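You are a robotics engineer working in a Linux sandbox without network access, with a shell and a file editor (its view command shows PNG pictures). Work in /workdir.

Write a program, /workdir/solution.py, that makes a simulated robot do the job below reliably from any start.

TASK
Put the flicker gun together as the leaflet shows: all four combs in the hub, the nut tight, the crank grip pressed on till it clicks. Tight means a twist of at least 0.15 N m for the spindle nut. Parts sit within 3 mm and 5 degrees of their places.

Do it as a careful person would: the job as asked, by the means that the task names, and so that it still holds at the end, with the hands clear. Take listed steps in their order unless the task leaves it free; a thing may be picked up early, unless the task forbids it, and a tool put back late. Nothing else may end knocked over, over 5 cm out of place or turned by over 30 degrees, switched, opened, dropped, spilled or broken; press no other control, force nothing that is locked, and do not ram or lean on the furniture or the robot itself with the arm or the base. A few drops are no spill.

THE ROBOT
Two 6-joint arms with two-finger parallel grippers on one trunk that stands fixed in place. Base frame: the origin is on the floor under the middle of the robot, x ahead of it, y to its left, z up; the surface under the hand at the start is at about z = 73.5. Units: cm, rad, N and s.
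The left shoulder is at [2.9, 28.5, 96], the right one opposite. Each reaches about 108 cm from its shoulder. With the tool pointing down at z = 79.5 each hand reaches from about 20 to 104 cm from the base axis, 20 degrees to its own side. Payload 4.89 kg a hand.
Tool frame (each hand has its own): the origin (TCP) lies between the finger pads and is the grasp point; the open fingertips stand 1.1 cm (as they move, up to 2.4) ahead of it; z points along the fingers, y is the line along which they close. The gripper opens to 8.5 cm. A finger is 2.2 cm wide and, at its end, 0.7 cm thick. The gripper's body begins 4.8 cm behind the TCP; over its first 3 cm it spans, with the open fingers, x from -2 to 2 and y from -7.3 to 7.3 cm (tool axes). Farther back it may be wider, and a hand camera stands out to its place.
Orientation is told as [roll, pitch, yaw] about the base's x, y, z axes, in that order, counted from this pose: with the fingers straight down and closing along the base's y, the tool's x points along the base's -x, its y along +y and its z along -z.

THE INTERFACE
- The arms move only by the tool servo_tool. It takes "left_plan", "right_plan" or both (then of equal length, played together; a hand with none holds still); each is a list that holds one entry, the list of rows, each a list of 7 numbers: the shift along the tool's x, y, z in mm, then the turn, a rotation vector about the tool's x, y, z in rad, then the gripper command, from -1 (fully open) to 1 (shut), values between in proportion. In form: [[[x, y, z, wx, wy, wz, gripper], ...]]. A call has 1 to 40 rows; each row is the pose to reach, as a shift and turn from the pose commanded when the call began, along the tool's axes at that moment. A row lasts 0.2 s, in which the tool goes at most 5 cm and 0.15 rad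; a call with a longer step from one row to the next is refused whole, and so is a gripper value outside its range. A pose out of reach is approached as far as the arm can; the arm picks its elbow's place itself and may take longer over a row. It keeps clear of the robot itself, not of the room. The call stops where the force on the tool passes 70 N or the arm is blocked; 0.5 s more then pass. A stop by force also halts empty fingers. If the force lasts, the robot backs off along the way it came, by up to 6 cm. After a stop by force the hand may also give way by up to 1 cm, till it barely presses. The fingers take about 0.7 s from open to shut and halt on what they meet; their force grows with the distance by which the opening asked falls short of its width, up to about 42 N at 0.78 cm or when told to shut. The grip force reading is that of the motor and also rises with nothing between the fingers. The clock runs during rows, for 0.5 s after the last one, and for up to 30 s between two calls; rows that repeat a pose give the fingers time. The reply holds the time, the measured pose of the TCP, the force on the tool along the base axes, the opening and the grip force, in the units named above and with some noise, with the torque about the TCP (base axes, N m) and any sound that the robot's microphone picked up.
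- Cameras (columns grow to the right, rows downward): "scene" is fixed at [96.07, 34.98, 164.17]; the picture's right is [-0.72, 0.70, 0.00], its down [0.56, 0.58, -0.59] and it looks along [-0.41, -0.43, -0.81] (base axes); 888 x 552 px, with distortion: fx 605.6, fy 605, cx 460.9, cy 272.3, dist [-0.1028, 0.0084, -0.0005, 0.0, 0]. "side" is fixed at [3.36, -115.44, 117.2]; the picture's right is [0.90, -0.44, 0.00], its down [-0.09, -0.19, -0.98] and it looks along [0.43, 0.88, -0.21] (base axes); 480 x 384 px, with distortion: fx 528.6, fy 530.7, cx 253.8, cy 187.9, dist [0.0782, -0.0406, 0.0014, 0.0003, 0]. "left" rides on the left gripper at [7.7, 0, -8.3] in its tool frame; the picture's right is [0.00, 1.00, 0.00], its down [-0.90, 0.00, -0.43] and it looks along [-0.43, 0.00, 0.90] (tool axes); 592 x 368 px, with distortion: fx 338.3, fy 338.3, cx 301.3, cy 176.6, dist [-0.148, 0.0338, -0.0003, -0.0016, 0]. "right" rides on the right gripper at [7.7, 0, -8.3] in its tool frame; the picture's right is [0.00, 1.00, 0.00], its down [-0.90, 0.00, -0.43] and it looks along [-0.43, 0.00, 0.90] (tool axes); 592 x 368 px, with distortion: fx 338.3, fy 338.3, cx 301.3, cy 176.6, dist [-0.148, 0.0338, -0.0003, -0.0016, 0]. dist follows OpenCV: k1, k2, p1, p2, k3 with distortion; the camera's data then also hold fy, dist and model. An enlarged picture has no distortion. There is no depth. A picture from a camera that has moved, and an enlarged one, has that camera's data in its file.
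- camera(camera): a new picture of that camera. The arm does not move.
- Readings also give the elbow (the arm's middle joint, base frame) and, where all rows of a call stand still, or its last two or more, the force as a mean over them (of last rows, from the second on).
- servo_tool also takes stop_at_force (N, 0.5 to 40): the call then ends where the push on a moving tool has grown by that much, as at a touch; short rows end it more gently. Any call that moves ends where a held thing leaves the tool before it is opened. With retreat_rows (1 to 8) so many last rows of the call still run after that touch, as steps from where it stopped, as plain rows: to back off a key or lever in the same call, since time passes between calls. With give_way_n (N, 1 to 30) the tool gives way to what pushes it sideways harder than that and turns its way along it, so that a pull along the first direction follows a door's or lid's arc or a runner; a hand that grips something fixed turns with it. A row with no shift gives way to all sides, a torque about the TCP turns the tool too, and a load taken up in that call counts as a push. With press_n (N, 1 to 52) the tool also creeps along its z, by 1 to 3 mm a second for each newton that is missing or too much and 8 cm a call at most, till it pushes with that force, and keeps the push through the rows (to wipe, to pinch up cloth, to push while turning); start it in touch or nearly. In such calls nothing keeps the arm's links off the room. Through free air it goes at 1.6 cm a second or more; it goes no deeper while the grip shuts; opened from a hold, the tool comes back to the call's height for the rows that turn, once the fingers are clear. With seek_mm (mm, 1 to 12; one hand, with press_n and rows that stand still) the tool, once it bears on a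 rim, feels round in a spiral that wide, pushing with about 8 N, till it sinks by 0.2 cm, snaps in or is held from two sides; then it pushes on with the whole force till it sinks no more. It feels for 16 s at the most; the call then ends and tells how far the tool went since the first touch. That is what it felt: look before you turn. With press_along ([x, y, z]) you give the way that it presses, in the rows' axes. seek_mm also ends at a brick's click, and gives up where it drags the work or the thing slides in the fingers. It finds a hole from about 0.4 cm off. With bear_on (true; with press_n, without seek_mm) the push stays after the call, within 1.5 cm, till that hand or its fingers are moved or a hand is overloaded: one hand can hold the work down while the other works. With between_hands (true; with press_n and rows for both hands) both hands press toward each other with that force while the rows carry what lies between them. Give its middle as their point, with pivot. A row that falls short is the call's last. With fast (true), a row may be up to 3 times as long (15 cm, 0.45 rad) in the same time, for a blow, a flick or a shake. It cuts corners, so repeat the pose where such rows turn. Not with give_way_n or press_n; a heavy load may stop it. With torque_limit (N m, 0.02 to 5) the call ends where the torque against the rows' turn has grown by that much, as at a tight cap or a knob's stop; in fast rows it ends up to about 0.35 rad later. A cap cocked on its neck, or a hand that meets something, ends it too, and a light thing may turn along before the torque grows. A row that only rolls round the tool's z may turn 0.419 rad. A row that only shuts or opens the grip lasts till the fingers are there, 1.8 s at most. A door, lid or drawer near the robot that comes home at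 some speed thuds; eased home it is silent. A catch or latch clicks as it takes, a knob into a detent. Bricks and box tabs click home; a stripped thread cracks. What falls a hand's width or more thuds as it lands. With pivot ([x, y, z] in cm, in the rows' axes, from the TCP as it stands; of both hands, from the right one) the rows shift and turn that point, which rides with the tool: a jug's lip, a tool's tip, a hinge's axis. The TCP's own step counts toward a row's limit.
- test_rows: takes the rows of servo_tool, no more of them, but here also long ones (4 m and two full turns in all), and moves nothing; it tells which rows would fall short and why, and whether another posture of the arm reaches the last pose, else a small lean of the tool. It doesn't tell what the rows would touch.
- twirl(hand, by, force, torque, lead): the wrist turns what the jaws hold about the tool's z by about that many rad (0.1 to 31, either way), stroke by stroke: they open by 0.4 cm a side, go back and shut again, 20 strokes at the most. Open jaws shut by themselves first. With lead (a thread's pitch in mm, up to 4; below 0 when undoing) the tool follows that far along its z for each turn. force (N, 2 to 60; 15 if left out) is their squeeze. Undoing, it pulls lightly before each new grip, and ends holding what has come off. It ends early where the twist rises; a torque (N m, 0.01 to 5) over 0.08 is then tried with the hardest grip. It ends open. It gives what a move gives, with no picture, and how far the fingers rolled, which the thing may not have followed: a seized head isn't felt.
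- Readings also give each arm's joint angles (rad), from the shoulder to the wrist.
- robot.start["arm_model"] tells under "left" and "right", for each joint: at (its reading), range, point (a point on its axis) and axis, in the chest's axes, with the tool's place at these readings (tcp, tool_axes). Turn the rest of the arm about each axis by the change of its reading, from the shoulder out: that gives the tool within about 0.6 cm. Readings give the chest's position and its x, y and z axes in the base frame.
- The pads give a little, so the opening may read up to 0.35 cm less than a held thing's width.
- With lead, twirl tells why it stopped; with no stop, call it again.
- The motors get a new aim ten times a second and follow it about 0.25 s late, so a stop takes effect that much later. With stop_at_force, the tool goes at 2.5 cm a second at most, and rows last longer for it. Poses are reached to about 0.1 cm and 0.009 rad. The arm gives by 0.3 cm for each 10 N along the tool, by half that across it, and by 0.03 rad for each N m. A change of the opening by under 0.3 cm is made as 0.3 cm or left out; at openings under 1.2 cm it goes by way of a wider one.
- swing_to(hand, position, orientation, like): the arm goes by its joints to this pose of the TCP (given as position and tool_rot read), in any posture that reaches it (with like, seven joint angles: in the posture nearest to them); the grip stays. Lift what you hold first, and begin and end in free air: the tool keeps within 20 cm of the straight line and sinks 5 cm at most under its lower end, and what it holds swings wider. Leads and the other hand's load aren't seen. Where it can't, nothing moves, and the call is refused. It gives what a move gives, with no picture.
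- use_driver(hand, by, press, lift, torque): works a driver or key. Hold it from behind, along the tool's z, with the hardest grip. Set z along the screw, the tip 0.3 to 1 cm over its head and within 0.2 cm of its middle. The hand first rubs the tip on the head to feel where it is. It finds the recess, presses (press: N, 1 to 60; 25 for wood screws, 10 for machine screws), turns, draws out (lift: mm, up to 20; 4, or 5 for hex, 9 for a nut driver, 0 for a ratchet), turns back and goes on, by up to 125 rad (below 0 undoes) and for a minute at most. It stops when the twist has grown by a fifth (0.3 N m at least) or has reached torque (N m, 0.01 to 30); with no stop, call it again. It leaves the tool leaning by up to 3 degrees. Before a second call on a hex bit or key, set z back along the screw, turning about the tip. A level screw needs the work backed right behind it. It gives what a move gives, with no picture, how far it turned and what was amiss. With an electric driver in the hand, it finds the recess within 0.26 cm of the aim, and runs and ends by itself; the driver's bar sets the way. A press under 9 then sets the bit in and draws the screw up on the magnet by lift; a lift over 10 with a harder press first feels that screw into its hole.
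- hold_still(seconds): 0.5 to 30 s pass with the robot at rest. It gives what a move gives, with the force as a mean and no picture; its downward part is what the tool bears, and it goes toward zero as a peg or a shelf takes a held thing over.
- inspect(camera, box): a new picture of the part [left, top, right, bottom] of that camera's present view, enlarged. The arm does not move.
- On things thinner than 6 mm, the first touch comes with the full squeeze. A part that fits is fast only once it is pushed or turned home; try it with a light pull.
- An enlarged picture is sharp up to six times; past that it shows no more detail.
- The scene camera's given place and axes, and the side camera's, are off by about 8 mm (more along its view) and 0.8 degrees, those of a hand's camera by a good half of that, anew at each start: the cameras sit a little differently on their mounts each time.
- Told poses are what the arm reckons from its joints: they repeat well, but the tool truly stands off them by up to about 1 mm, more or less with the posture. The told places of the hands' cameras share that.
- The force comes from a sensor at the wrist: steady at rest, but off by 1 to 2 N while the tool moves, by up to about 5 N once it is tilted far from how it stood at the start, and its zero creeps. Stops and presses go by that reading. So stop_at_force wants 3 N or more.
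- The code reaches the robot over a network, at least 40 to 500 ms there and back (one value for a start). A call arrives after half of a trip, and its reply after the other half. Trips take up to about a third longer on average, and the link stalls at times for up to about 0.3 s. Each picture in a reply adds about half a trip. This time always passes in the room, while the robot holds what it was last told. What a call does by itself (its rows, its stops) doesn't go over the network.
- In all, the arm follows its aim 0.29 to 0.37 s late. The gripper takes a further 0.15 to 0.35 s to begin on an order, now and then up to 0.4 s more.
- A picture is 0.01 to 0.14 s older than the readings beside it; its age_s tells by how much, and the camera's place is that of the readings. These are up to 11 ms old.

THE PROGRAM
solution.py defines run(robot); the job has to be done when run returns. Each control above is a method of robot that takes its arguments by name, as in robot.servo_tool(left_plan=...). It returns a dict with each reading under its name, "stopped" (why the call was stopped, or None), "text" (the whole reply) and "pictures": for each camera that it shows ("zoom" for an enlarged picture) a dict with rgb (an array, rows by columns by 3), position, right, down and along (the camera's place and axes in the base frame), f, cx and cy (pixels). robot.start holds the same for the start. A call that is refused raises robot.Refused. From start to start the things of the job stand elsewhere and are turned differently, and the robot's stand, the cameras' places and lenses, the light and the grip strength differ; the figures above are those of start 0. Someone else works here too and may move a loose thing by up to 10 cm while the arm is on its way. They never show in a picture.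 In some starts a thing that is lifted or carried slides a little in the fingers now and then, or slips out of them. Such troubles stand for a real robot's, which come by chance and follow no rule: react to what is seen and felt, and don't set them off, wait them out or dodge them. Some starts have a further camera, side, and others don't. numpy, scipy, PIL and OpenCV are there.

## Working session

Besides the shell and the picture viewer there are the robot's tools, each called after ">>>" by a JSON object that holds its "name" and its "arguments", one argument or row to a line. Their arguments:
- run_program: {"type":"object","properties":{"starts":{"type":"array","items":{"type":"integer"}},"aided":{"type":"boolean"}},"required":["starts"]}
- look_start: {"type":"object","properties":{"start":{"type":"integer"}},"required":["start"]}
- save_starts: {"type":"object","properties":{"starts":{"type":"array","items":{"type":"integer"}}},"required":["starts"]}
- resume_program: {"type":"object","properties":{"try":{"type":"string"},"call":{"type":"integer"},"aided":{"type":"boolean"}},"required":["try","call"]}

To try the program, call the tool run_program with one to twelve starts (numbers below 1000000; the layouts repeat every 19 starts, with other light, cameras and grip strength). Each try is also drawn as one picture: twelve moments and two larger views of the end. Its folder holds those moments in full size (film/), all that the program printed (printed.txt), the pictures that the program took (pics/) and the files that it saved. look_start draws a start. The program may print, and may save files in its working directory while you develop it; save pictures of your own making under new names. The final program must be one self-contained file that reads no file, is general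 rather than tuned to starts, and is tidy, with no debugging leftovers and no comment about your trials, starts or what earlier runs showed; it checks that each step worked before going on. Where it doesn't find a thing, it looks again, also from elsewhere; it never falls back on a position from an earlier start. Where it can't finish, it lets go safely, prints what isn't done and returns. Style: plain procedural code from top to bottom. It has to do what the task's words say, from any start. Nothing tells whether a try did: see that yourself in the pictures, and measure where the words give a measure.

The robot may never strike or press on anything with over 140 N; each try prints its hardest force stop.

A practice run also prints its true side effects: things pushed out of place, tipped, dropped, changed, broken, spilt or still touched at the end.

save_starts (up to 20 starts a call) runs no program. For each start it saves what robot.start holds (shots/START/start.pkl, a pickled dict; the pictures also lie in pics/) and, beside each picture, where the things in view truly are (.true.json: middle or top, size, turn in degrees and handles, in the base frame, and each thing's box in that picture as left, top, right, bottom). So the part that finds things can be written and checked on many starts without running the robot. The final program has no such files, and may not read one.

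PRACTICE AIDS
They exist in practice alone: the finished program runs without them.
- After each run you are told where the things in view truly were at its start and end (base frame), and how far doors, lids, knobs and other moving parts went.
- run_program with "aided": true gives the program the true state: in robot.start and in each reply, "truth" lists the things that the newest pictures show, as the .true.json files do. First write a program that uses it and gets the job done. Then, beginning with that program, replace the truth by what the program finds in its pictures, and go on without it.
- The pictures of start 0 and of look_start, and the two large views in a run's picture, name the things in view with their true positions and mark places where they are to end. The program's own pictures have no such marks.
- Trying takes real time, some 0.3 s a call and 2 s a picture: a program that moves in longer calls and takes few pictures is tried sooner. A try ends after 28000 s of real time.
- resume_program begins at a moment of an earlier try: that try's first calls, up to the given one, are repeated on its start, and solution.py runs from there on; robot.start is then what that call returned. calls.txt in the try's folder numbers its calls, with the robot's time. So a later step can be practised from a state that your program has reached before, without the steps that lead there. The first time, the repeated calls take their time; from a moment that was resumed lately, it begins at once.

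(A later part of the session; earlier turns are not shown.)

>>> {"name": "run_program", "arguments": {
  "starts": [0,21,22,5,26,9,29,11,31,13,33,17],
  "aided": true
}}

```text
start 0: the program ran to its end; ended at 1047 s after 401 calls; force stops 0; side effects: gun grip is still touched; picture: runs/011_start0/film.png
truly, at the start (base frame, cm): slotted hub middle [44.0, -16.5, 77.7], turned 80.0 degrees; spring comb middle [67.0, -26.8, 78.5], turned -90.0 degrees; spring comb middle [67.0, -38.8, 78.5], turned -90.0 degrees; spring comb middle [74.5, -26.8, 78.5], turned -90.0 degrees; spring comb middle [74.5, -38.8, 78.5], turned -90.0 degrees; flick roller middle [56.0, -36.0, 78.6], turned -90.0 degrees; side cover middle [65.5, 26.2, 76.0], turned -113.0 degrees; crank middle [45.8, 12.3, 75.2], turned -78.0 degrees; spindle nut middle [48.6, 22.2, 75.2], turned 175.0 degrees; crank grip middle [56.8, -22.2, 75.8], turned -120.0 degrees; gun drum middle [63.9, -6.6, 81.1], turned -90.0 degrees; flicker gun work board middle [65.0, -4.0, 74.9], turned -90.0 degrees
truly, at the end (base frame, cm): slotted hub middle [65.5, -3.9, 78.9], turned 91.0 degrees; spring comb middle [65.5, -7.6, 78.9], turned -89.0 degrees; spring comb middle [61.7, -3.9, 78.9], turned -179.0 degrees; spring comb middle [69.2, -3.8, 78.9], turned 1.0 degrees; spring comb middle [65.4, -0.1, 78.9], turned 91.0 degrees; flick roller middle [59.3, -0.6, 78.9], turned 25.0 degrees; side cover middle [63.8, -3.8, 84.2], turned -89.0 degrees; crank middle [68.4, -3.8, 86.1], turned 0.0 degrees; spindle nut middle [65.5, -3.9, 87.6], turned 20.0 degrees; crank grip middle [71.7, -3.8, 88.4], turned -155.0 degrees; gun drum middle [63.9, -6.5, 81.2], turned -89.0 degrees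; flicker gun work board middle [65.0, -4.0, 74.9], turned -90.0 degrees; leaflet middle [95.6, -5.1, 86.8], turned -87.0 degrees
hanged by as much as was asked; the commanded pose now lies on the row's line, as far along as th"]
[764|771|c346]    lower True [-0.05 0.05 0.68] lean -0.1 -0.0 head 0.0 F [-1.8, -0.3, 1.1] M [-0.04, -0.23, -0.03] w 2.68 ["stopped in row 12 (left hand): the force on the tool changed by as much as was asked; the commanded pose now lies on the row's line, as far along as t"]
[808|842|c347]    > twirl ['fingers rolled: 12.008', 'strokes: 5'] 
[862|923|c348]    > twirl ['fingers rolled: 12.008', 'strokes: 5'] 
[914|1008|c349]    > twirl ['fingers rolled: 12.008', 'strokes: 5'] 
[943|1063|c350]    > twirl ['fingers rolled: 3.683', 'strokes: 3', 'stopped: the twist at the wrist rose to the torque asked for'] 
[957|1073|c357]    inspect_gun gun q 0.80 change [-0.04 0.11 0.04] lean 0.0 -0.0 head 0.1 v082
[957|1073|c357]    measured nut q 0.78 [-0.04 0.02 -0.00] lean 0.4 0.1 head 0.0
[957|1073|c357]    true [([65.4, -3.9, 87.6], 20.0, 0)] [([63.9, -6.5, 81.1], -89.0, 0)]
[957|1073|c357] == grip
[976|1085|c363]    inspect_gun gun q 0.78 change [0.01 -0.06 -0.03] lean -0.0 0.0 head 0.7 v084
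[991|1094|c369]    search grip q 0.86 [58.75 -23.80 75.37] lean -34.8 -72.1 head 157.0 centre [ 56.58 -22.75  75.79] true [([56.6, -22.7, 75.8], -121.0, 80)] v086
[991|1094|c369]    plan right cost 3.2 grasp [-1.07 0.05 4.40] lean -2.7 -56.7 head 177.2 seat 9 | pick tilt 23 str 35.6 roll 0.66 | put tilt 57 str 76.9 roll 0.63 cpu 0.1
[1001|1099|c373]    take grip q 0.83 change [-0.02 0.02 0.01] lean 0.3 0.1 head -0.0 v087
[1013|1106|c380]    lower False [ 54.98 -22.03  77.16] F [0.6, 1.3, 0.2] M [-0.16, 0.1, -0.06] w 4.72 []
[1023|1118|c385]    check_hold grip q 0.81 change [-0.04 0.00 -0.02] lean -0.1 0.6 head 0.0 v088
[1023|1118|c385]    hold taken 0.70 0.81 [0.01 0.04 -0.00] lean -0.0 0.0 head 0.0 w 3.08 [([71.6, -3.7, 92.2], -158.0, 0)] believed [71.52 -3.67 92.28]
[1023|1119|c386]    check_seat gun q 0.62 change [0.01 -0.15 -0.00] lean 0.0 -0.0 head 0.0 v089
[1036|1137|c393]    lower True [0.01 0.02 0.17] lean 0.0 -0.1 head -0.2 F [-1.3, -4.5, 0.7] M [0.47, -0.05, -0.5] w 3.08 ["stopped in row 25 (right hand): the force on the tool changed by as much as was asked; the commanded pose now lies on the row's line, as far along as "]
[1044|1156|c396]    > servo_tool ['heard: snap'] 42
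[1046|1163|c397] TROUBLE grip the grip doesn't click on
[1046|1164|c398]    > camera ['taken'] 
[1046|1164|c398]    truth [('grip', [71.7, -3.8, 88.4], -155.0, 0)]






























done

start 21: the program ran to its end; ended at 562 s after 261 calls; force stops 0; side effects: none; picture: runs/011_start21/film.png
truly, at the start (base frame, cm): slotted hub middle [58.7, -11.5, 78.6], turned -48.0 degrees; spring comb middle [67.0, -11.8, 78.5], turned -90.0 degrees; spring comb middle [67.0, -23.8, 78.5], turned -90.0 degrees; spring comb middle [74.5, -11.8, 78.5], turned -90.0 degrees; spring comb middle [74.5, -23.8, 78.5], turned -90.0 degrees; flick roller middle [56.0, -21.0, 78.6], turned -90.0 degrees; side cover middle [70.8, 45.0, 76.0], turned 15.0 degrees; crank middle [49.3, 49.1, 75.5], turned -139.0 degrees; spindle nut middle [54.5, 24.7, 75.2], turned -144.0 degrees; crank grip middle [45.4, -27.9, 75.2], turned -124.0 degrees; gun drum middle [63.9, 8.4, 81.1], turned -90.0 degrees; flicker gun work board middle [65.0, 11.0, 74.9], turned -90.0 degrees
truly, at the end (base frame, cm): slotted hub middle [65.5, 11.0, 78.9], turned 1.0 degrees; spring comb middle [65.5, 7.2, 78.9], turned -90.0 degrees; spring comb middle [61.7, 10.9, 78.9], turned 180.0 degrees; spring comb middle [65.4, 14.8, 78.9], turned 91.0 degrees; spring comb middle [69.3, 11.1, 78.9], turned 1.0 degrees; flick roller middle [59.4, 14.4, 78.9], turned -10.0 degrees; side cover middle [70.7, 42.5, 76.0], turned 9.0 degrees; crank middle [49.3, 49.1, 75.5], turned -139.0 degrees; spindle nut middle [54.5, 24.7, 75.2], turned -144.0 degrees; crank grip middle [45.4, -27.9, 75.2], turned -124.0 degrees; gun drum middle [63.9, 8.5, 81.1], turned -90.0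 degrees; flicker gun work board middle [65.0, 11.0, 74.9], turned -90.0 degrees; leaflet middle [95.4, 12.1, 86.8], turned -91.0 degrees
470|c209]    search roller q 0.92 [55.91 -21.00 74.32] lean 0.1 0.1 head -76.7 centre [ 55.92 -21.    78.52] true [([56.0, -21.0, 78.6], -90.0, 0)] v054
[456|472|c209]    plan right cost 0.1 grasp [-0.00 -0.00 8.46] lean 0.0 -0.0 head 83.5 seat 0 | pick tilt 0 str 43.9 roll 0.03 | put tilt 0 str 69.9 roll -0.81 cpu 2.2
[465|478|c213]    take roller q 0.96 change [-0.02 0.00 0.02] lean 0.1 -0.1 head 0.0 v055
[471|481|c215]    lower False [ 55.91 -20.96  82.77] F [-0.9, -0.1, -0.4] M [0.01, -0.13, 0.02] w 3.37 []
[479|490|c219]    check_hold roller q 0.76 change [0.01 -0.01 0.02] lean -0.0 -0.2 head -0.0 v056
[479|490|c219]    hold taken 0.73 0.76 [-0.00 0.01 0.02] lean -0.1 -0.1 head 0.0 w 1.82 [([59.3, 14.5, 93.7], -10.0, 0)] believed [59.27 14.53 93.59]
[479|491|c220]    check_seat gun q 0.66 change [-0.01 -0.03 -0.00] lean 0.0 0.0 head 0.0 v057
[498|512|c228]    lower True [0.03 0.03 -0.07] lean -0.0 0.1 head -0.1 F [-0.8, -0.2, -0.2] M [-0.01, -0.08, 0.0] w 1.82 ["stopped in row 9 (right hand): the force on the tool changed by as much as was asked; the commanded pose now lies on the row's line, as far along as t"]
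[509|522|c235]    inspect_gun gun q 0.78 change [0.04 0.04 0.01] lean -0.0 0.0 head -0.1 v059
[509|522|c235]    measured roller q 0.92 [-0.00 -0.01 -0.00] lean 0.0 0.1 head -0.0
[509|522|c235]    true [([59.4, 14.4, 78.9], -10.0, 0)] [([63.9, 8.5, 81.1], -90.0, 0)]
[509|522|c235] == cover
[529|535|c241]    inspect_gun gun q 0.79 change [0.10 0.04 0.09] lean 0.0 0.0 head -0.0 v061
[539|543|c247]    search cover q 0.95 [70.41 46.55 75.06] lean -4.6 0.1 head 104.8 centre [70.81 45.13 76.02] true [([70.8, 45.0, 76.0], 15.0, 5)] v063
[539|543|c247]    plan left cost 0.5 grasp [-0.00 0.00 2.92] lean -0.0 -0.0 head -67.5 seat 0 | pick tilt 5 str 53.8 roll -0.34 | put tilt 0 str 59.1 roll 0.90 cpu 0.1
[548|549|c251]    take cover q 0.95 change [0.02 -0.02 -0.01] lean -0.0 -0.1 head -0.0 v064
[555|553|c254]    lower False [70.47 46.79 77.99] F [0.4, -0.5, 0.0] M [0.06, 0.08, 0.0] w 5.25 []
[561|563|c257]    > servo_tool ['heard: thud', 'stopped in row 7 (left hand): the held thing left the tool; the commanded pose is now the measured one'] 
[561|563|c257] TROUBLE cover the left arm stopped 29.4 cm short of its goal: stopped in row 7 (left hand): the held thing left the tool; the commanded pose is now the measured one
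[561|565|c258]    > camera ['taken'] 
[561|565|c258]    truth [('cover', [70.7, 42.5, 76.0], 9.0, 0)]






























done

start 22: the program ran to its end; ended at 466 s after 278 calls; force stops 0; side effects: gun comb0 is still touched; picture: runs/011_start22/film.png
truly, at the start (base frame, cm): slotted hub middle [40.7, -9.2, 77.7], turned -50.0 degrees; spring comb middle [67.0, -21.8, 78.5], turned -90.0 degrees; spring comb middle [67.0, -33.8, 78.5], turned -90.0 degrees; spring comb middle [74.5, -21.8, 78.5], turned -90.0 degrees; spring comb middle [74.5, -33.8, 78.5], turned -90.0 degrees; flick roller middle [56.0, -31.0, 78.6], turned -90.0 degrees; side cover middle [68.4, 28.4, 76.0], turned -87.0 degrees; crank middle [55.2, 38.2, 75.5], turned -85.0 degrees; spindle nut middle [33.2, 14.9, 74.3], turned -22.0 degrees; crank grip middle [55.0, -45.8, 75.4], turned -169.0 degrees; gun drum middle [63.9, -1.6, 81.1], turned -90.0 degrees; flicker gun work board middle [65.0, 1.0, 74.9], turned -90.0 degrees; leaflet middle [95.9, 5.5, 86.8], turned -88.0 degrees
truly, at the end (base frame, cm): slotted hub middle [65.4, 0.8, 78.9], turned -91.0 degrees; spring comb middle [65.4, -3.0, 79.1], turned -91.0 degrees; spring comb middle [67.0, -33.9, 78.5], turned -90.0 degrees; spring comb middle [69.2, 0.8, 78.9], turned -1.0 degrees; spring comb middle [65.5, 4.6, 78.9], turned 89.0 degrees; flick roller middle [56.0, -31.0, 78.6], turned -90.0 degrees; side cover middle [68.4, 28.4, 76.0], turned -87.0 degrees; crank middle [55.2, 38.2, 75.5], turned -85.0 degrees; spindle nut middle [33.2, 14.9, 74.3], turned -22.0 degrees; crank grip middle [55.0, -45.9, 75.3], turned -168.0 degrees; gun drum middle [63.8, -1.7, 81.1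], turned -90.0 degrees; flicker gun work board middle [65.0, 1.0, 74.9], turned -90.0 degrees; leaflet middle [95.9, 5.5, 86.8], turned -88.0 degrees
along as t"]
[439|605|c252]    lower True [-0.11 -0.10 0.26] lean 0.0 0.1 head -0.1 F [0.8, -0.2, 0.8] M [0.04, 0.06, -0.02] w 0.2 ["stopped in row 10 (right hand): the force on the tool changed by as much as was asked; the commanded pose now lies on the row's line, as far along as "]
[440|608|c253]    lower True [-0.17 -0.09 0.27] lean 0.0 0.3 head -0.2 F [1.4, 0.1, 1.3] M [0.02, 0.06, -0.04] w 0.2 ["stopped in row 6 (right hand): the force on the tool changed by as much as was asked; the commanded pose now lies on the row's line, as far along as t"]
[448|622|c260]    lower True [0.02 -0.22 0.26] lean 0.0 0.1 head 1.9 F [0.6, 0.0, 0.7] M [0.08, 0.02, -0.01] w 0.2 ["stopped in row 10 (right hand): the force on the tool changed by as much as was asked; the commanded pose now lies on the row's line, as far along as "]
[450|625|c261]    lower True [0.04 -0.22 0.26] lean 0.0 0.1 head 1.9 F [0.6, 0.4, 1.0] M [0.03, 0.01, 0.0] w 0.2 ["stopped in row 7 (right hand): the force on the tool changed by as much as was asked; the commanded pose now lies on the row's line, as far along as t"]
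[455|636|c265]    lower True [0.11 -0.09 0.25] lean 0.0 0.1 head -1.3 F [0.0, 0.0, 0.6] M [0.04, 0.01, 0.0] w 0.2 ["stopped in row 10 (right hand): the force on the tool changed by as much as was asked; the commanded pose now lies on the row's line, as far along as "]
[456|639|c266]    lower True [0.10 -0.09 0.25] lean 0.0 0.1 head -1.3 F [-0.2, -0.3, 1.2] M [0.08, 0.01, -0.01] w 0.2 ["stopped in row 6 (right hand): the force on the tool changed by as much as was asked; the commanded pose now lies on the row's line, as far along as t"]
[463|652|c272]    lower True [0.16 -0.07 0.27] lean 0.0 0.2 head -0.3 F [0.0, 0.5, 0.8] M [0.03, 0.06, 0.0] w 0.2 ["stopped in row 10 (right hand): the force on the tool changed by as much as was asked; the commanded pose now lies on the row's line, as far along as "]
[465|656|c273]    lower True [0.18 -0.07 0.26] lean 0.0 0.1 head -0.3 F [0.1, 0.0, 1.0] M [0.04, 0.05, -0.01] w 0.2 ["stopped in row 6 (right hand): the force on the tool changed by as much as was asked; the commanded pose now lies on the row's line, as far along as t"]
[466|658|c274] TROUBLE comb the comb catches 0.5 cm above its seat
[466|659|c275]    > camera ['taken'] 
[466|659|c275]    truth [('comb', [65.4, -3.0, 79.1], -91.0, 0), ('comb', [67.0, -33.9, 78.5], -90.0, 2), ('comb', [69.2, 0.8, 78.9], -1.0, 1), ('comb', [65.5, 4.6, 78.9], 89.0, 0)]






























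done

start 5: the program ran to its end; ended at 1038 s after 390 calls; force stops 0; side effects: gun grip is still touched; picture: runs/011_start5/film.png
truly, at the start (base frame, cm): slotted hub middle [63.5, -25.7, 78.6], turned 149.0 degrees; spring comb middle [77.0, -26.8, 78.5], turned -90.0 degrees; spring comb middle [77.0, -38.8, 78.5], turned -90.0 degrees; spring comb middle [84.5, -26.9, 78.5], turned -90.0 degrees; spring comb middle [84.5, -38.9, 78.5], turned -90.0 degrees; flick roller middle [66.0, -36.0, 78.6], turned -90.0 degrees; side cover middle [82.2, 32.3, 75.9], turned 151.0 degrees; crank middle [65.7, 16.6, 75.5], turned 72.0 degrees; spindle nut middle [41.8, 5.9, 74.3], turned -129.0 degrees; crank grip middle [57.2, -42.6, 75.7], turned 124.0 degrees; gun drum middle [73.9, -6.6, 81.1], turned -90.0 degrees; flicker gun work board middle [75.0, -4.0, 74.9], turned -90.0 degrees
truly, at the end (base frame, cm): slotted hub middle [75.6, -3.9, 78.9], turned -180.0 degrees; spring comb middle [75.6, -7.6, 78.9], turned -90.0 degrees; spring comb middle [71.8, -3.9, 78.9], turned -180.0 degrees; spring comb middle [79.3, -3.8, 78.9], turned 0.0 degrees; spring comb middle [75.6, -0.1, 78.9], turned 90.0 degrees; flick roller middle [69.4, -0.5, 78.9], turned -155.0 degrees; side cover middle [74.0, -3.8, 84.1], turned -90.0 degrees; crank middle [78.5, -3.9, 86.1], turned 0.0 degrees; spindle nut middle [75.6, -3.9, 87.6], turned 111.0 degrees; crank grip middle [81.7, -3.9, 88.4], turned 102.0 degrees; gun drum middle [74.0, -6.5, 81.1], turned -90.0 degrees; flicker gun work board middle [75.0, -4.0, 74.9], turned -90.0 degrees; leaflet middle [105.1, -4.9, 86.8], turned -88.0 degrees
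.68] lean -0.2 -0.1 head 1.5 F [1.0, 0.0, 1.0] M [-0.03, 0.13, 0.0] w 2.66 ["stopped in row 14 (left hand): the force on the tool changed by as much as was asked; the commanded pose now lies on the row's line, as far along as t"]
[807|808|c341]    > twirl ['fingers rolled: 12.008', 'strokes: 5'] 
[860|876|c342]    > twirl ['fingers rolled: 12.008', 'strokes: 5'] 
[910|951|c343]    > twirl ['fingers rolled: 12.008', 'strokes: 5'] 
[937|995|c344]    > twirl ['fingers rolled: 3.491', 'strokes: 3', 'stopped: the twist at the wrist rose to the torque asked for'] 
[949|1002|c351]    inspect_gun gun q 0.80 change [0.03 0.01 0.02] lean 0.0 0.0 head -0.3 v082
[949|1003|c351]    measured nut q 0.76 [0.02 0.02 0.01] lean 0.1 -0.1 head 0.0
[949|1003|c351]    true [([75.6, -3.9, 87.6], 111.0, 0)] [([74.0, -6.5, 81.1], -90.0, 0)]
[949|1003|c351] == grip
[965|1012|c356]    inspect_gun gun q 0.78 change [-0.07 -0.04 -0.10] lean 0.0 0.0 head 0.8 v084
[983|1022|c362]    search grip q 0.82 [55.23 -43.92 75.04] lean -42.1 61.9 head 39.8 centre [ 57.19 -42.59  75.68] true [([57.2, -42.6, 75.7], 124.0, 75)] v086
[983|1022|c362]    plan right cost 2.7 grasp [-1.00 0.10 4.49] lean -5.0 -51.3 head -5.5 seat 2 | pick tilt 23 str 50.2 roll -0.68 | put tilt 52 str 57.4 roll -0.12 cpu 0.2
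[995|1028|c366]    take grip q 0.88 change [-0.01 0.02 0.00] lean -0.1 -0.1 head 0.0 v087
[1001|1033|c368]    lower True [ 58.78 -41.81  77.35] F [-0.2, 1.0, 2.2] M [-0.1, -0.16, 0.04] w 4.74 ["stopped in row 16 (right hand): the force on the tool changed by as much as was asked; the commanded pose now lies on the row's line, as far along as "]
[1012|1050|c374]    check_hold grip q 0.87 change [0.00 -0.00 -0.00] lean -0.0 0.0 head -0.0 v088
[1012|1050|c374]    hold taken 0.88 0.87 [-0.00 0.00 -0.02] lean -0.0 -0.0 head -0.0 w 3.03 [([81.8, -3.7, 92.4], 101.0, 0)] believed [81.81 -3.68 92.39]
[1012|1050|c375]    check_seat gun q 0.61 change [-0.03 -0.20 0.00] lean 0.0 0.0 head -0.0 v089
[1027|1068|c382]    lower True [-0.01 0.02 0.13] lean 0.0 -0.4 head 0.1 F [1.6, 0.1, 0.9] M [-0.02, 0.16, 0.08] w 3.03 ["stopped in row 27 (right hand): the force on the tool changed by as much as was asked; the commanded pose now lies on the row's line, as far along as "]
[1032|1081|c384]    > servo_tool ['heard: snap'] 30
[1037|1094|c386] TROUBLE grip the grip doesn't click on
[1037|1096|c387]    > camera ['taken'] 
[1037|1096|c387]    truth [('grip', [81.7, -3.9, 88.4], 102.0, 0)]






























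done

start 26: the program ran to its end; ended at 488 s after 255 calls; force stops 0; side effects: gun comb3 is still touched; picture: runs/011_start26/film.png
truly, at the start (base frame, cm): slotted hub middle [54.0, -33.3, 78.6], turned -62.0 degrees; spring comb middle [72.0, -16.8, 78.5], turned -90.0 degrees; spring comb middle [72.0, -28.8, 78.5], turned -90.0 degrees; spring comb middle [79.5, -16.8, 78.5], turned -90.0 degrees; spring comb middle [79.5, -28.8, 78.5], turned -90.0 degrees; flick roller middle [61.0, -26.0, 78.6], turned -90.0 degrees; side cover middle [75.9, 37.9, 76.0], turned 63.0 degrees; crank middle [56.4, 32.3, 76.3], turned -105.0 degrees; spindle nut middle [38.9, 26.3, 74.3], turned 16.0 degrees; crank grip middle [54.7, -5.7, 75.8], turned -7.0 degrees; gun drum middle [68.9, 3.4, 81.1], turned -90.0 degrees; flicker gun work board middle [70.0, 6.0, 74.9], turned -90.0 degrees
truly, at the end (base frame, cm): slotted hub middle [70.6, 6.4, 78.9], turned -1.0 degrees; spring comb middle [72.0, -16.9, 78.5], turned -90.0 degrees; spring comb middle [72.0, -28.9, 78.5], turned -90.0 degrees; spring comb middle [74.4, 6.2, 78.9], turned -2.0 degrees; spring comb middle [70.7, 10.2, 79.1], turned 90.0 degrees; flick roller middle [61.0, -26.0, 78.6], turned -90.0 degrees; side cover middle [75.9, 37.9, 76.0], turned 63.0 degrees; crank middle [56.4, 32.3, 76.3], turned -105.0 degrees; spindle nut middle [38.9, 26.3, 74.3], turned 16.0 degrees; crank grip middle [54.7, -5.7, 75.8], turned -7.0 degrees; gun drum middle [69.0, 3.8, 81.1], turned -90.0 degrees; flicker gun work board middle [70.0, 6.0, 74.9], turned -90.0 degrees; leaflet middle [101.1, 2.4, 86.8], turned -90.0 degrees
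33]    lower True [-0.13 -0.17 0.34] lean 0.1 -0.1 head -0.1 F [-1.8, 2.6, -0.6] M [-0.1, 0.17, -0.12] w 0.2 ["stopped in row 9 (right hand): the force on the tool changed by as much as was asked; the commanded pose now lies on the row's line, as far along as t"]
[461|600|c234]    lower True [-0.13 -0.19 0.34] lean -0.0 -0.1 head -0.1 F [0.0, 0.9, -0.8] M [-0.05, 0.15, -0.06] w 0.2 ["stopped in row 7 (right hand): the force on the tool changed by as much as was asked; the commanded pose now lies on the row's line, as far along as t"]
[468|614|c239]    lower True [-0.03 -0.22 0.31] lean -0.0 0.1 head 1.7 F [0.5, 0.6, 0.3] M [-0.14, 0.09, -0.03] w 0.2 ["stopped in row 10 (right hand): the force on the tool changed by as much as was asked; the commanded pose now lies on the row's line, as far along as "]
[470|617|c240]    lower True [-0.02 -0.22 0.31] lean -0.0 0.1 head 1.7 F [0.6, 0.0, -0.1] M [-0.1, 0.07, -0.03] w 0.2 ["stopped in row 7 (right hand): the force on the tool changed by as much as was asked; the commanded pose now lies on the row's line, as far along as t"]
[475|626|c243]    lower True [0.10 -0.18 0.33] lean 0.1 0.1 head -1.3 F [-0.1, 0.3, 0.2] M [-0.1, 0.02, -0.04] w 0.2 ["stopped in row 12 (right hand): the force on the tool changed by as much as was asked; the commanded pose now lies on the row's line, as far along as "]
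[477|630|c244]    lower True [0.09 -0.18 0.33] lean 0.1 0.2 head -1.3 F [0.3, 0.6, -0.2] M [-0.11, 0.06, -0.03] w 0.2 ["stopped in row 6 (right hand): the force on the tool changed by as much as was asked; the commanded pose now lies on the row's line, as far along as t"]
[484|644|c249]    lower True [0.21 -0.10 0.30] lean 0.1 0.2 head -0.2 F [0.8, -0.1, 0.1] M [-0.11, 0.13, -0.04] w 0.2 ["stopped in row 11 (right hand): the force on the tool changed by as much as was asked; the commanded pose now lies on the row's line, as far along as "]
[486|648|c250]    lower True [0.21 -0.10 0.31] lean 0.1 0.2 head -0.2 F [0.5, 0.6, 0.0] M [-0.11, 0.07, -0.03] w 0.2 ["stopped in row 6 (right hand): the force on the tool changed by as much as was asked; the commanded pose now lies on the row's line, as far along as t"]
[488|650|c251] TROUBLE comb the comb catches 0.6 cm above its seat
[488|652|c252]    > camera ['taken'] 
[488|652|c252]    truth [('comb', [72.0, -16.9, 78.5], -90.0, 2), ('comb', [72.0, -28.9, 78.5], -90.0, 2), ('comb', [74.4, 6.2, 78.9], -2.0, 1), ('comb', [70.7, 10.2, 79.1], 90.0, 0)]






























done

start 9: the program ran to its end; ended at 980 s after 376 calls; force stops 0; side effects: gun grip is still touched; picture: runs/011_start9/film.png
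truly, at the start (base frame, cm): slotted hub middle [45.6, -30.7, 76.0], turned 92.0 degrees; spring comb middle [72.0, -11.8, 78.5], turned -90.0 degrees; spring comb middle [72.0, -23.8, 78.5], turned -90.0 degrees; spring comb middle [79.5, -11.8, 78.5], turned -90.0 degrees; spring comb middle [79.5, -23.8, 78.5], turned -90.0 degrees; flick roller middle [61.0, -21.0, 78.6], turned -90.0 degrees; side cover middle [78.9, 46.8, 75.9], turned -55.0 degrees; crank middle [51.9, 39.3, 75.5], turned -11.0 degrees; spindle nut middle [61.2, 27.0, 75.2], turned 103.0 degrees; crank grip middle [59.1, -6.9, 75.8], turned 34.0 degrees; gun drum middle [68.9, 8.4, 81.1], turned -90.0 degrees; flicker gun work board middle [70.0, 11.0, 74.9], turned -90.0 degrees
truly, at the end (base frame, cm): slotted hub middle [70.5, 11.1, 78.9], turned -180.0 degrees; spring comb middle [70.5, 7.3, 78.9], turned -90.0 degrees; spring comb middle [66.7, 11.0, 78.9], turned -180.0 degrees; spring comb middle [70.4, 14.9, 78.9], turned 90.0 degrees; spring comb middle [74.2, 11.2, 78.9], turned 0.0 degrees; flick roller middle [64.3, 14.5, 78.9], turned -6.0 degrees; side cover middle [68.9, 11.0, 84.1], turned -90.0 degrees; crank middle [73.4, 11.1, 86.1], turned 0.0 degrees; spindle nut middle [70.5, 11.1, 87.6], turned -54.0 degrees; crank grip middle [76.6, 11.1, 88.4], turned 117.0 degrees; gun drum middle [68.9, 8.5, 81.1], turned -90.0 degrees; flicker gun work board middle [70.0, 11.0, 74.9], turned -90.0 degrees; leaflet middle [100.6, 11.8, 86.8], turned -90.0 degrees
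, 3)] believed [70.61 11.02 90.7 ]
[703|713|c322]    check_seat gun q 0.63 change [0.01 0.04 -0.00] lean -0.0 0.0 head -0.0 v080
[713|726|c329]    lower True [0.13 0.02 0.71] lean 0.1 0.3 head -0.0 F [0.6, 1.1, -0.1] M [-0.01, 0.0, -0.01] w 2.65 ["stopped in row 14 (left hand): the force on the tool changed by as much as was asked; the commanded pose now lies on the row's line, as far along as t"]
[755|801|c330]    > twirl ['fingers rolled: 12.008', 'strokes: 5'] 
[807|884|c331]    > twirl ['fingers rolled: 12.008', 'strokes: 5'] 
[858|968|c332]    > twirl ['fingers rolled: 12.008', 'strokes: 5'] 
[886|1020|c333]    > twirl ['fingers rolled: 3.752', 'strokes: 3', 'stopped: the twist at the wrist rose to the torque asked for'] 
[898|1029|c340]    inspect_gun gun q 0.76 change [-0.06 0.10 0.01] lean 0.0 0.0 head 0.1 v082
[898|1029|c340]    measured nut q 0.73 [0.07 0.01 -0.02] lean -0.3 0.2 head -0.0
[898|1029|c340]    true [([70.5, 11.1, 87.6], -54.0, 0)] [([68.9, 8.5, 81.1], -90.0, 0)]
[898|1029|c340] == grip
[913|1038|c345]    inspect_gun gun q 0.79 change [0.02 -0.03 -0.04] lean -0.0 0.0 head 0.5 v084
[928|1047|c351]    search grip q 0.86 [57.75 -4.92 75.50] lean 68.8 45.6 head -51.7 centre [59.09 -6.95 75.82] true [([59.1, -6.9, 75.8], 34.0, 82)] v086
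[928|1047|c351]    plan right cost 3.4 grasp [-1.07 0.09 4.92] lean -3.4 -41.1 head -4.8 seat 2 | pick tilt 41 str 55.7 roll 0.96 | put tilt 41 str 63.5 roll 0.05 cpu 0.2
[944|1055|c356]    take grip q 0.93 change [0.04 0.02 0.00] lean -0.1 -0.1 head -0.0 v087
[951|1058|c359]    lower False [60.44 -8.89 77.2 ] F [-0.1, 0.7, 2.2] M [-0.26, -0.16, 0.05] w 4.72 []
[961|1070|c364]    check_hold grip q 0.82 change [0.03 -0.00 -0.01] lean -0.1 -0.1 head 0.0 v088
[961|1070|c364]    hold taken 0.78 0.82 [0.01 0.02 -0.03] lean 0.0 -0.0 head -0.0 w 3.08 [([76.6, 11.1, 92.3], 117.0, 0)] believed [76.64 11.07 92.25]
[961|1071|c365]    check_seat gun q 0.66 change [0.03 0.03 0.00] lean 0.0 -0.0 head -0.0 v089
[970|1082|c368]    lower True [-0.02 0.03 0.16] lean 0.2 -0.1 head 0.2 F [2.2, 0.7, 3.2] M [-0.14, 0.45, 0.07] w 3.08 ["stopped in row 25 (right hand): the force on the tool changed by as much as was asked; the commanded pose now lies on the row's line, as far along as "]
[975|1094|c370]    > servo_tool ['heard: snap'] 30
[980|1106|c372] TROUBLE grip the grip doesn't click on
[980|1107|c373]    > camera ['taken'] 
[980|1107|c373]    truth [('grip', [76.6, 11.1, 88.4], 117.0, 0)]






























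done

start 29: the program ran to its end; ended at 489 s after 272 calls; force stops 0; side effects: gun comb3 is still touched; picture: runs/011_start29/film.png
truly, at the start (base frame, cm): slotted hub middle [46.6, -6.8, 77.7], turned -68.0 degrees; spring comb middle [72.0, -21.8, 78.5], turned -90.0 degrees; spring comb middle [72.0, -33.8, 78.5], turned -90.0 degrees; spring comb middle [79.5, -21.8, 78.5], turned -90.0 degrees; spring comb middle [79.5, -33.8, 78.5], turned -90.0 degrees; flick roller middle [61.0, -31.0, 78.6], turned -90.0 degrees; side cover middle [76.5, 29.2, 76.0], turned -1.0 degrees; crank middle [57.5, 24.7, 75.9], turned -3.0 degrees; spindle nut middle [47.6, 19.2, 74.3], turned 32.0 degrees; crank grip middle [59.1, -24.7, 75.8], turned 18.0 degrees; gun drum middle [68.9, -1.6, 81.1], turned -90.0 degrees; flicker gun work board middle [70.0, 1.0, 74.9], turned -90.0 degrees
truly, at the end (base frame, cm): slotted hub middle [70.7, 0.5, 78.9], turned -88.0 degrees; spring comb middle [72.0, -21.9, 78.5], turned -90.0 degrees; spring comb middle [72.0, -33.9, 78.5], turned -90.0 degrees; spring comb middle [74.4, 0.7, 78.9], turned 2.0 degrees; spring comb middle [70.6, 4.5, 87.2], turned 91.0 degrees; flick roller middle [61.0, -31.0, 78.6], turned -90.0 degrees; side cover middle [76.5, 29.2, 76.0], turned -1.0 degrees; crank middle [57.5, 24.7, 75.9], turned -3.0 degrees; spindle nut middle [47.6, 19.2, 74.3], turned 32.0 degrees; crank grip middle [59.1, -24.7, 75.8], turned 18.0 degrees; gun drum middle [69.0, -2.1, 81.1], turned -91.0 degrees; flicker gun work board middle [70.0, 1.0, 74.9], turned -90.0 degrees; leaflet middle [99.7, 8.0, 86.8], turned -91.0 degrees
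ower True [-0.09 -0.19 8.20] lean -0.0 0.3 head -0.1 F [-0.4, 0.0, 0.5] M [0.03, -0.1, 0.02] w 0.21 ["stopped in row 8 (right hand): the force on the tool changed by as much as was asked; the commanded pose now lies on the row's line, as far along as t"]
[455|574|c243]    lower True [-0.07 -0.19 8.19] lean -0.0 0.3 head -0.1 F [-0.1, -0.4, 1.4] M [0.02, -0.05, 0.01] w 0.21 ["stopped in row 4 (right hand): the force on the tool changed by as much as was asked; the commanded pose now lies on the row's line, as far along as t"]
[464|584|c250]    lower True [0.06 -0.14 8.16] lean -0.3 -0.3 head 1.7 F [-1.6, 0.1, 0.9] M [-0.03, -0.19, 0.03] w 0.21 ["stopped in row 7 (right hand): the force on the tool changed by as much as was asked; the commanded pose now lies on the row's line, as far along as t"]
[466|587|c251]    lower True [0.05 -0.15 8.16] lean -0.3 -0.3 head 1.7 F [-0.4, -0.7, -0.1] M [0.17, -0.05, 0.02] w 0.21 ["stopped in row 4 (right hand): the force on the tool changed by as much as was asked; the commanded pose now lies on the row's line, as far along as t"]
[475|598|c258]    lower True [0.09 -0.20 8.16] lean 0.1 -0.0 head -1.6 F [-1.3, -0.5, 0.4] M [0.0, -0.2, 0.03] w 0.21 ["stopped in row 7 (right hand): the force on the tool changed by as much as was asked; the commanded pose now lies on the row's line, as far along as t"]
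[476|601|c259]    lower True [0.10 -0.19 8.16] lean 0.1 -0.0 head -1.6 F [-1.1, -0.4, 0.3] M [0.02, -0.21, 0.05] w 0.21 ["stopped in row 4 (right hand): the force on the tool changed by as much as was asked; the commanded pose now lies on the row's line, as far along as t"]
[485|610|c266]    lower True [0.21 -0.08 8.12] lean 0.0 0.4 head -0.2 F [-2.2, 0.7, 0.2] M [-0.03, -0.35, 0.05] w 0.21 ["stopped in row 7 (right hand): the force on the tool changed by as much as was asked; the commanded pose now lies on the row's line, as far along as t"]
[487|613|c267]    lower True [0.21 -0.07 8.13] lean 0.0 0.5 head -0.2 F [-1.7, -0.2, 0.9] M [0.01, -0.26, 0.03] w 0.21 ["stopped in row 3 (right hand): the force on the tool changed by as much as was asked; the commanded pose now lies on the row's line, as far along as t"]
[488|614|c268] TROUBLE comb the comb catches 8.4 cm above its seat
[488|615|c269]    > camera ['taken'] 
[488|615|c269]    truth [('comb', [72.0, -21.9, 78.5], -90.0, 2), ('comb', [72.0, -33.9, 78.5], -90.0, 2), ('comb', [74.4, 0.7, 78.9], 2.0, 1), ('comb', [70.6, 4.5, 87.1], 91.0, 7)]






























done

start 11: the program ran to its end; ended at 1037 s after 405 calls; force stops 0; side effects: gun crank is still touched; gun grip is still touched; gun nut is still touched; picture: runs/011_start11/film.png
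truly, at the start (base frame, cm): slotted hub middle [40.0, -10.2, 77.7], turned -24.0 degrees; spring comb middle [67.0, -21.8, 78.5], turned -90.0 degrees; spring comb middle [67.0, -33.8, 78.5], turned -90.0 degrees; spring comb middle [74.5, -21.8, 78.5], turned -90.0 degrees; spring comb middle [74.5, -33.8, 78.5], turned -90.0 degrees; flick roller middle [56.0, -31.0, 78.6], turned -90.0 degrees; side cover middle [69.1, 30.3, 76.0], turned 135.0 degrees; crank middle [50.3, 36.5, 75.5], turned 6.0 degrees; spindle nut middle [50.7, 6.5, 75.2], turned -165.0 degrees; crank grip middle [62.1, -56.1, 75.0], turned -112.0 degrees; gun drum middle [63.9, -1.6, 81.1], turned -90.0 degrees; flicker gun work board middle [65.0, 1.0, 74.9], turned -90.0 degrees
truly, at the end (base frame, cm): slotted hub middle [65.5, 0.9, 78.9], turned 1.0 degrees; spring comb middle [65.6, -2.8, 78.9], turned -89.0 degrees; spring comb middle [61.8, 0.9, 78.9], turned -179.0 degrees; spring comb middle [65.6, 4.7, 78.9], turned 91.0 degrees; spring comb middle [69.3, 1.0, 78.9], turned 1.0 degrees; flick roller middle [59.4, 4.4, 78.9], turned 19.0 degrees; side cover middle [64.0, 0.9, 84.1], turned -90.0 degrees; crank middle [68.5, 1.0, 86.0], turned 0.0 degrees; spindle nut middle [65.5, 1.0, 87.6], turned 74.0 degrees; crank grip middle [71.7, 1.0, 88.4], turned -77.0 degrees; gun drum middle [63.9, -1.6, 81.1], turned -90.0 degrees; flicker gun work board middle [65.0, 1.0, 74.9], turned -90.0 degrees; leaflet middle [95.7, 0.3, 86.8], turned -93.0 degrees; ceiling rose work board middle [54.5, 1.0, 50.4], turned -90.0 degrees
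1.02 90.81]
[752|809|c349]    check_seat gun q 0.58 change [0.05 -0.02 -0.00] lean 0.0 -0.0 head -0.0 v080
[762|820|c356]    lower True [0.08 -0.09 0.68] lean 0.0 0.0 head 0.0 F [0.7, 1.4, 0.6] M [-0.04, 0.17, 0.03] w 2.69 ["stopped in row 13 (left hand): the force on the tool changed by as much as was asked; the commanded pose now lies on the row's line, as far along as t"]
[806|885|c357]    > twirl ['fingers rolled: 12.008', 'strokes: 5'] 
[860|959|c358]    > twirl ['fingers rolled: 12.008', 'strokes: 5'] 
[912|1046|c359]    > twirl ['fingers rolled: 12.008', 'strokes: 5'] 
[940|1099|c360]    > twirl ['fingers rolled: 3.63', 'strokes: 3', 'stopped: the twist at the wrist rose to the torque asked for'] 
[953|1109|c367]    inspect_gun gun q 0.73 change [-0.01 -0.05 -0.01] lean 0.0 0.0 head -0.1 v082
[953|1109|c367]    measured nut q 0.74 [0.03 -0.06 -0.03] lean 0.0 0.3 head 0.0
[953|1109|c367]    true [([65.5, 1.0, 87.6], 73.0, 0)] [([63.9, -1.6, 81.1], -90.0, 0)]
[953|1109|c367] == grip
[969|1120|c372]    inspect_gun gun q 0.70 change [-0.04 0.09 0.02] lean 0.0 0.0 head -0.5 v084
[987|1130|c378]    search grip q 0.62 [59.88 -55.23 74.62] lean 30.1 75.5 head -17.5 centre [ 62.13 -56.13  74.99] true [([62.1, -56.1, 75.0], -112.0, 81)] v086
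[987|1130|c378]    plan right cost 3.0 grasp [-1.00 0.07 4.49] lean -3.8 -51.4 head -4.2 seat 2 | pick tilt 30 str 62.0 roll -0.07 | put tilt 52 str 51.2 roll -0.02 cpu 0.2
[998|1136|c382]    take grip q 0.87 change [-0.01 0.09 -0.00] lean -0.1 0.1 head 0.0 v087
[1004|1139|c384]    lower False [ 63.91 -56.74  76.28] F [1.4, -0.2, 1.1] M [0.01, 0.13, 0.03] w 4.74 []
[1014|1151|c389]    check_hold grip q 0.82 change [-0.01 0.02 -0.02] lean -0.0 -0.1 head 0.0 v088
[1014|1151|c389]    hold taken 0.62 0.82 [-0.01 0.06 -0.05] lean -0.0 -0.1 head 0.0 w 3.07 [([71.9, 0.9, 92.4], -72.0, 1)] believed [71.74  0.91 92.43]
[1014|1152|c390]    check_seat gun q 0.68 change [-0.24 0.16 0.00] lean -0.0 0.0 head -0.1 v089
[1027|1168|c397]    lower True [0.03 -0.04 0.08] lean -0.0 -0.4 head -0.1 F [-4.1, 1.0, -1.0] M [0.1, -0.64, -0.32] w 3.07 ["stopped in row 26 (right hand): the force on the tool changed by as much as was asked; the commanded pose now lies on the row's line, as far along as "]
[1030|1175|c398]    > servo_tool ['heard: snap'] 15
[1037|1193|c401] TROUBLE grip the grip doesn't click on
[1037|1194|c402]    > camera ['taken'] 
[1037|1194|c402]    truth [('grip', [71.7, 1.0, 88.4], -77.0, 1)]






























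done

start 31: the program ran to its end; ended at 478 s after 279 calls; force stops 0; side effects: gun comb0 is still touched; picture: runs/011_start31/film.png
truly, at the start (base frame, cm): slotted hub middle [51.6, -26.2, 78.6], turned -103.0 degrees; spring comb middle [67.0, -26.8, 78.5], turned -90.0 degrees; spring comb middle [67.0, -38.8, 78.5], turned -90.0 degrees; spring comb middle [74.5, -26.8, 78.5], turned -90.0 degrees; spring comb middle [74.5, -38.8, 78.5], turned -90.0 degrees; flick roller middle [56.0, -36.0, 78.6], turned -90.0 degrees; side cover middle [65.6, 24.4, 76.0], turned 118.0 degrees; crank middle [43.3, 12.6, 74.6], turned -112.0 degrees; spindle nut middle [49.4, 23.2, 75.2], turned -60.0 degrees; crank grip middle [55.9, -55.9, 74.9], turned 94.0 degrees; gun drum middle [63.9, -6.6, 81.1], turned -90.0 degrees; flicker gun work board middle [65.0, -4.0, 74.9], turned -90.0 degrees
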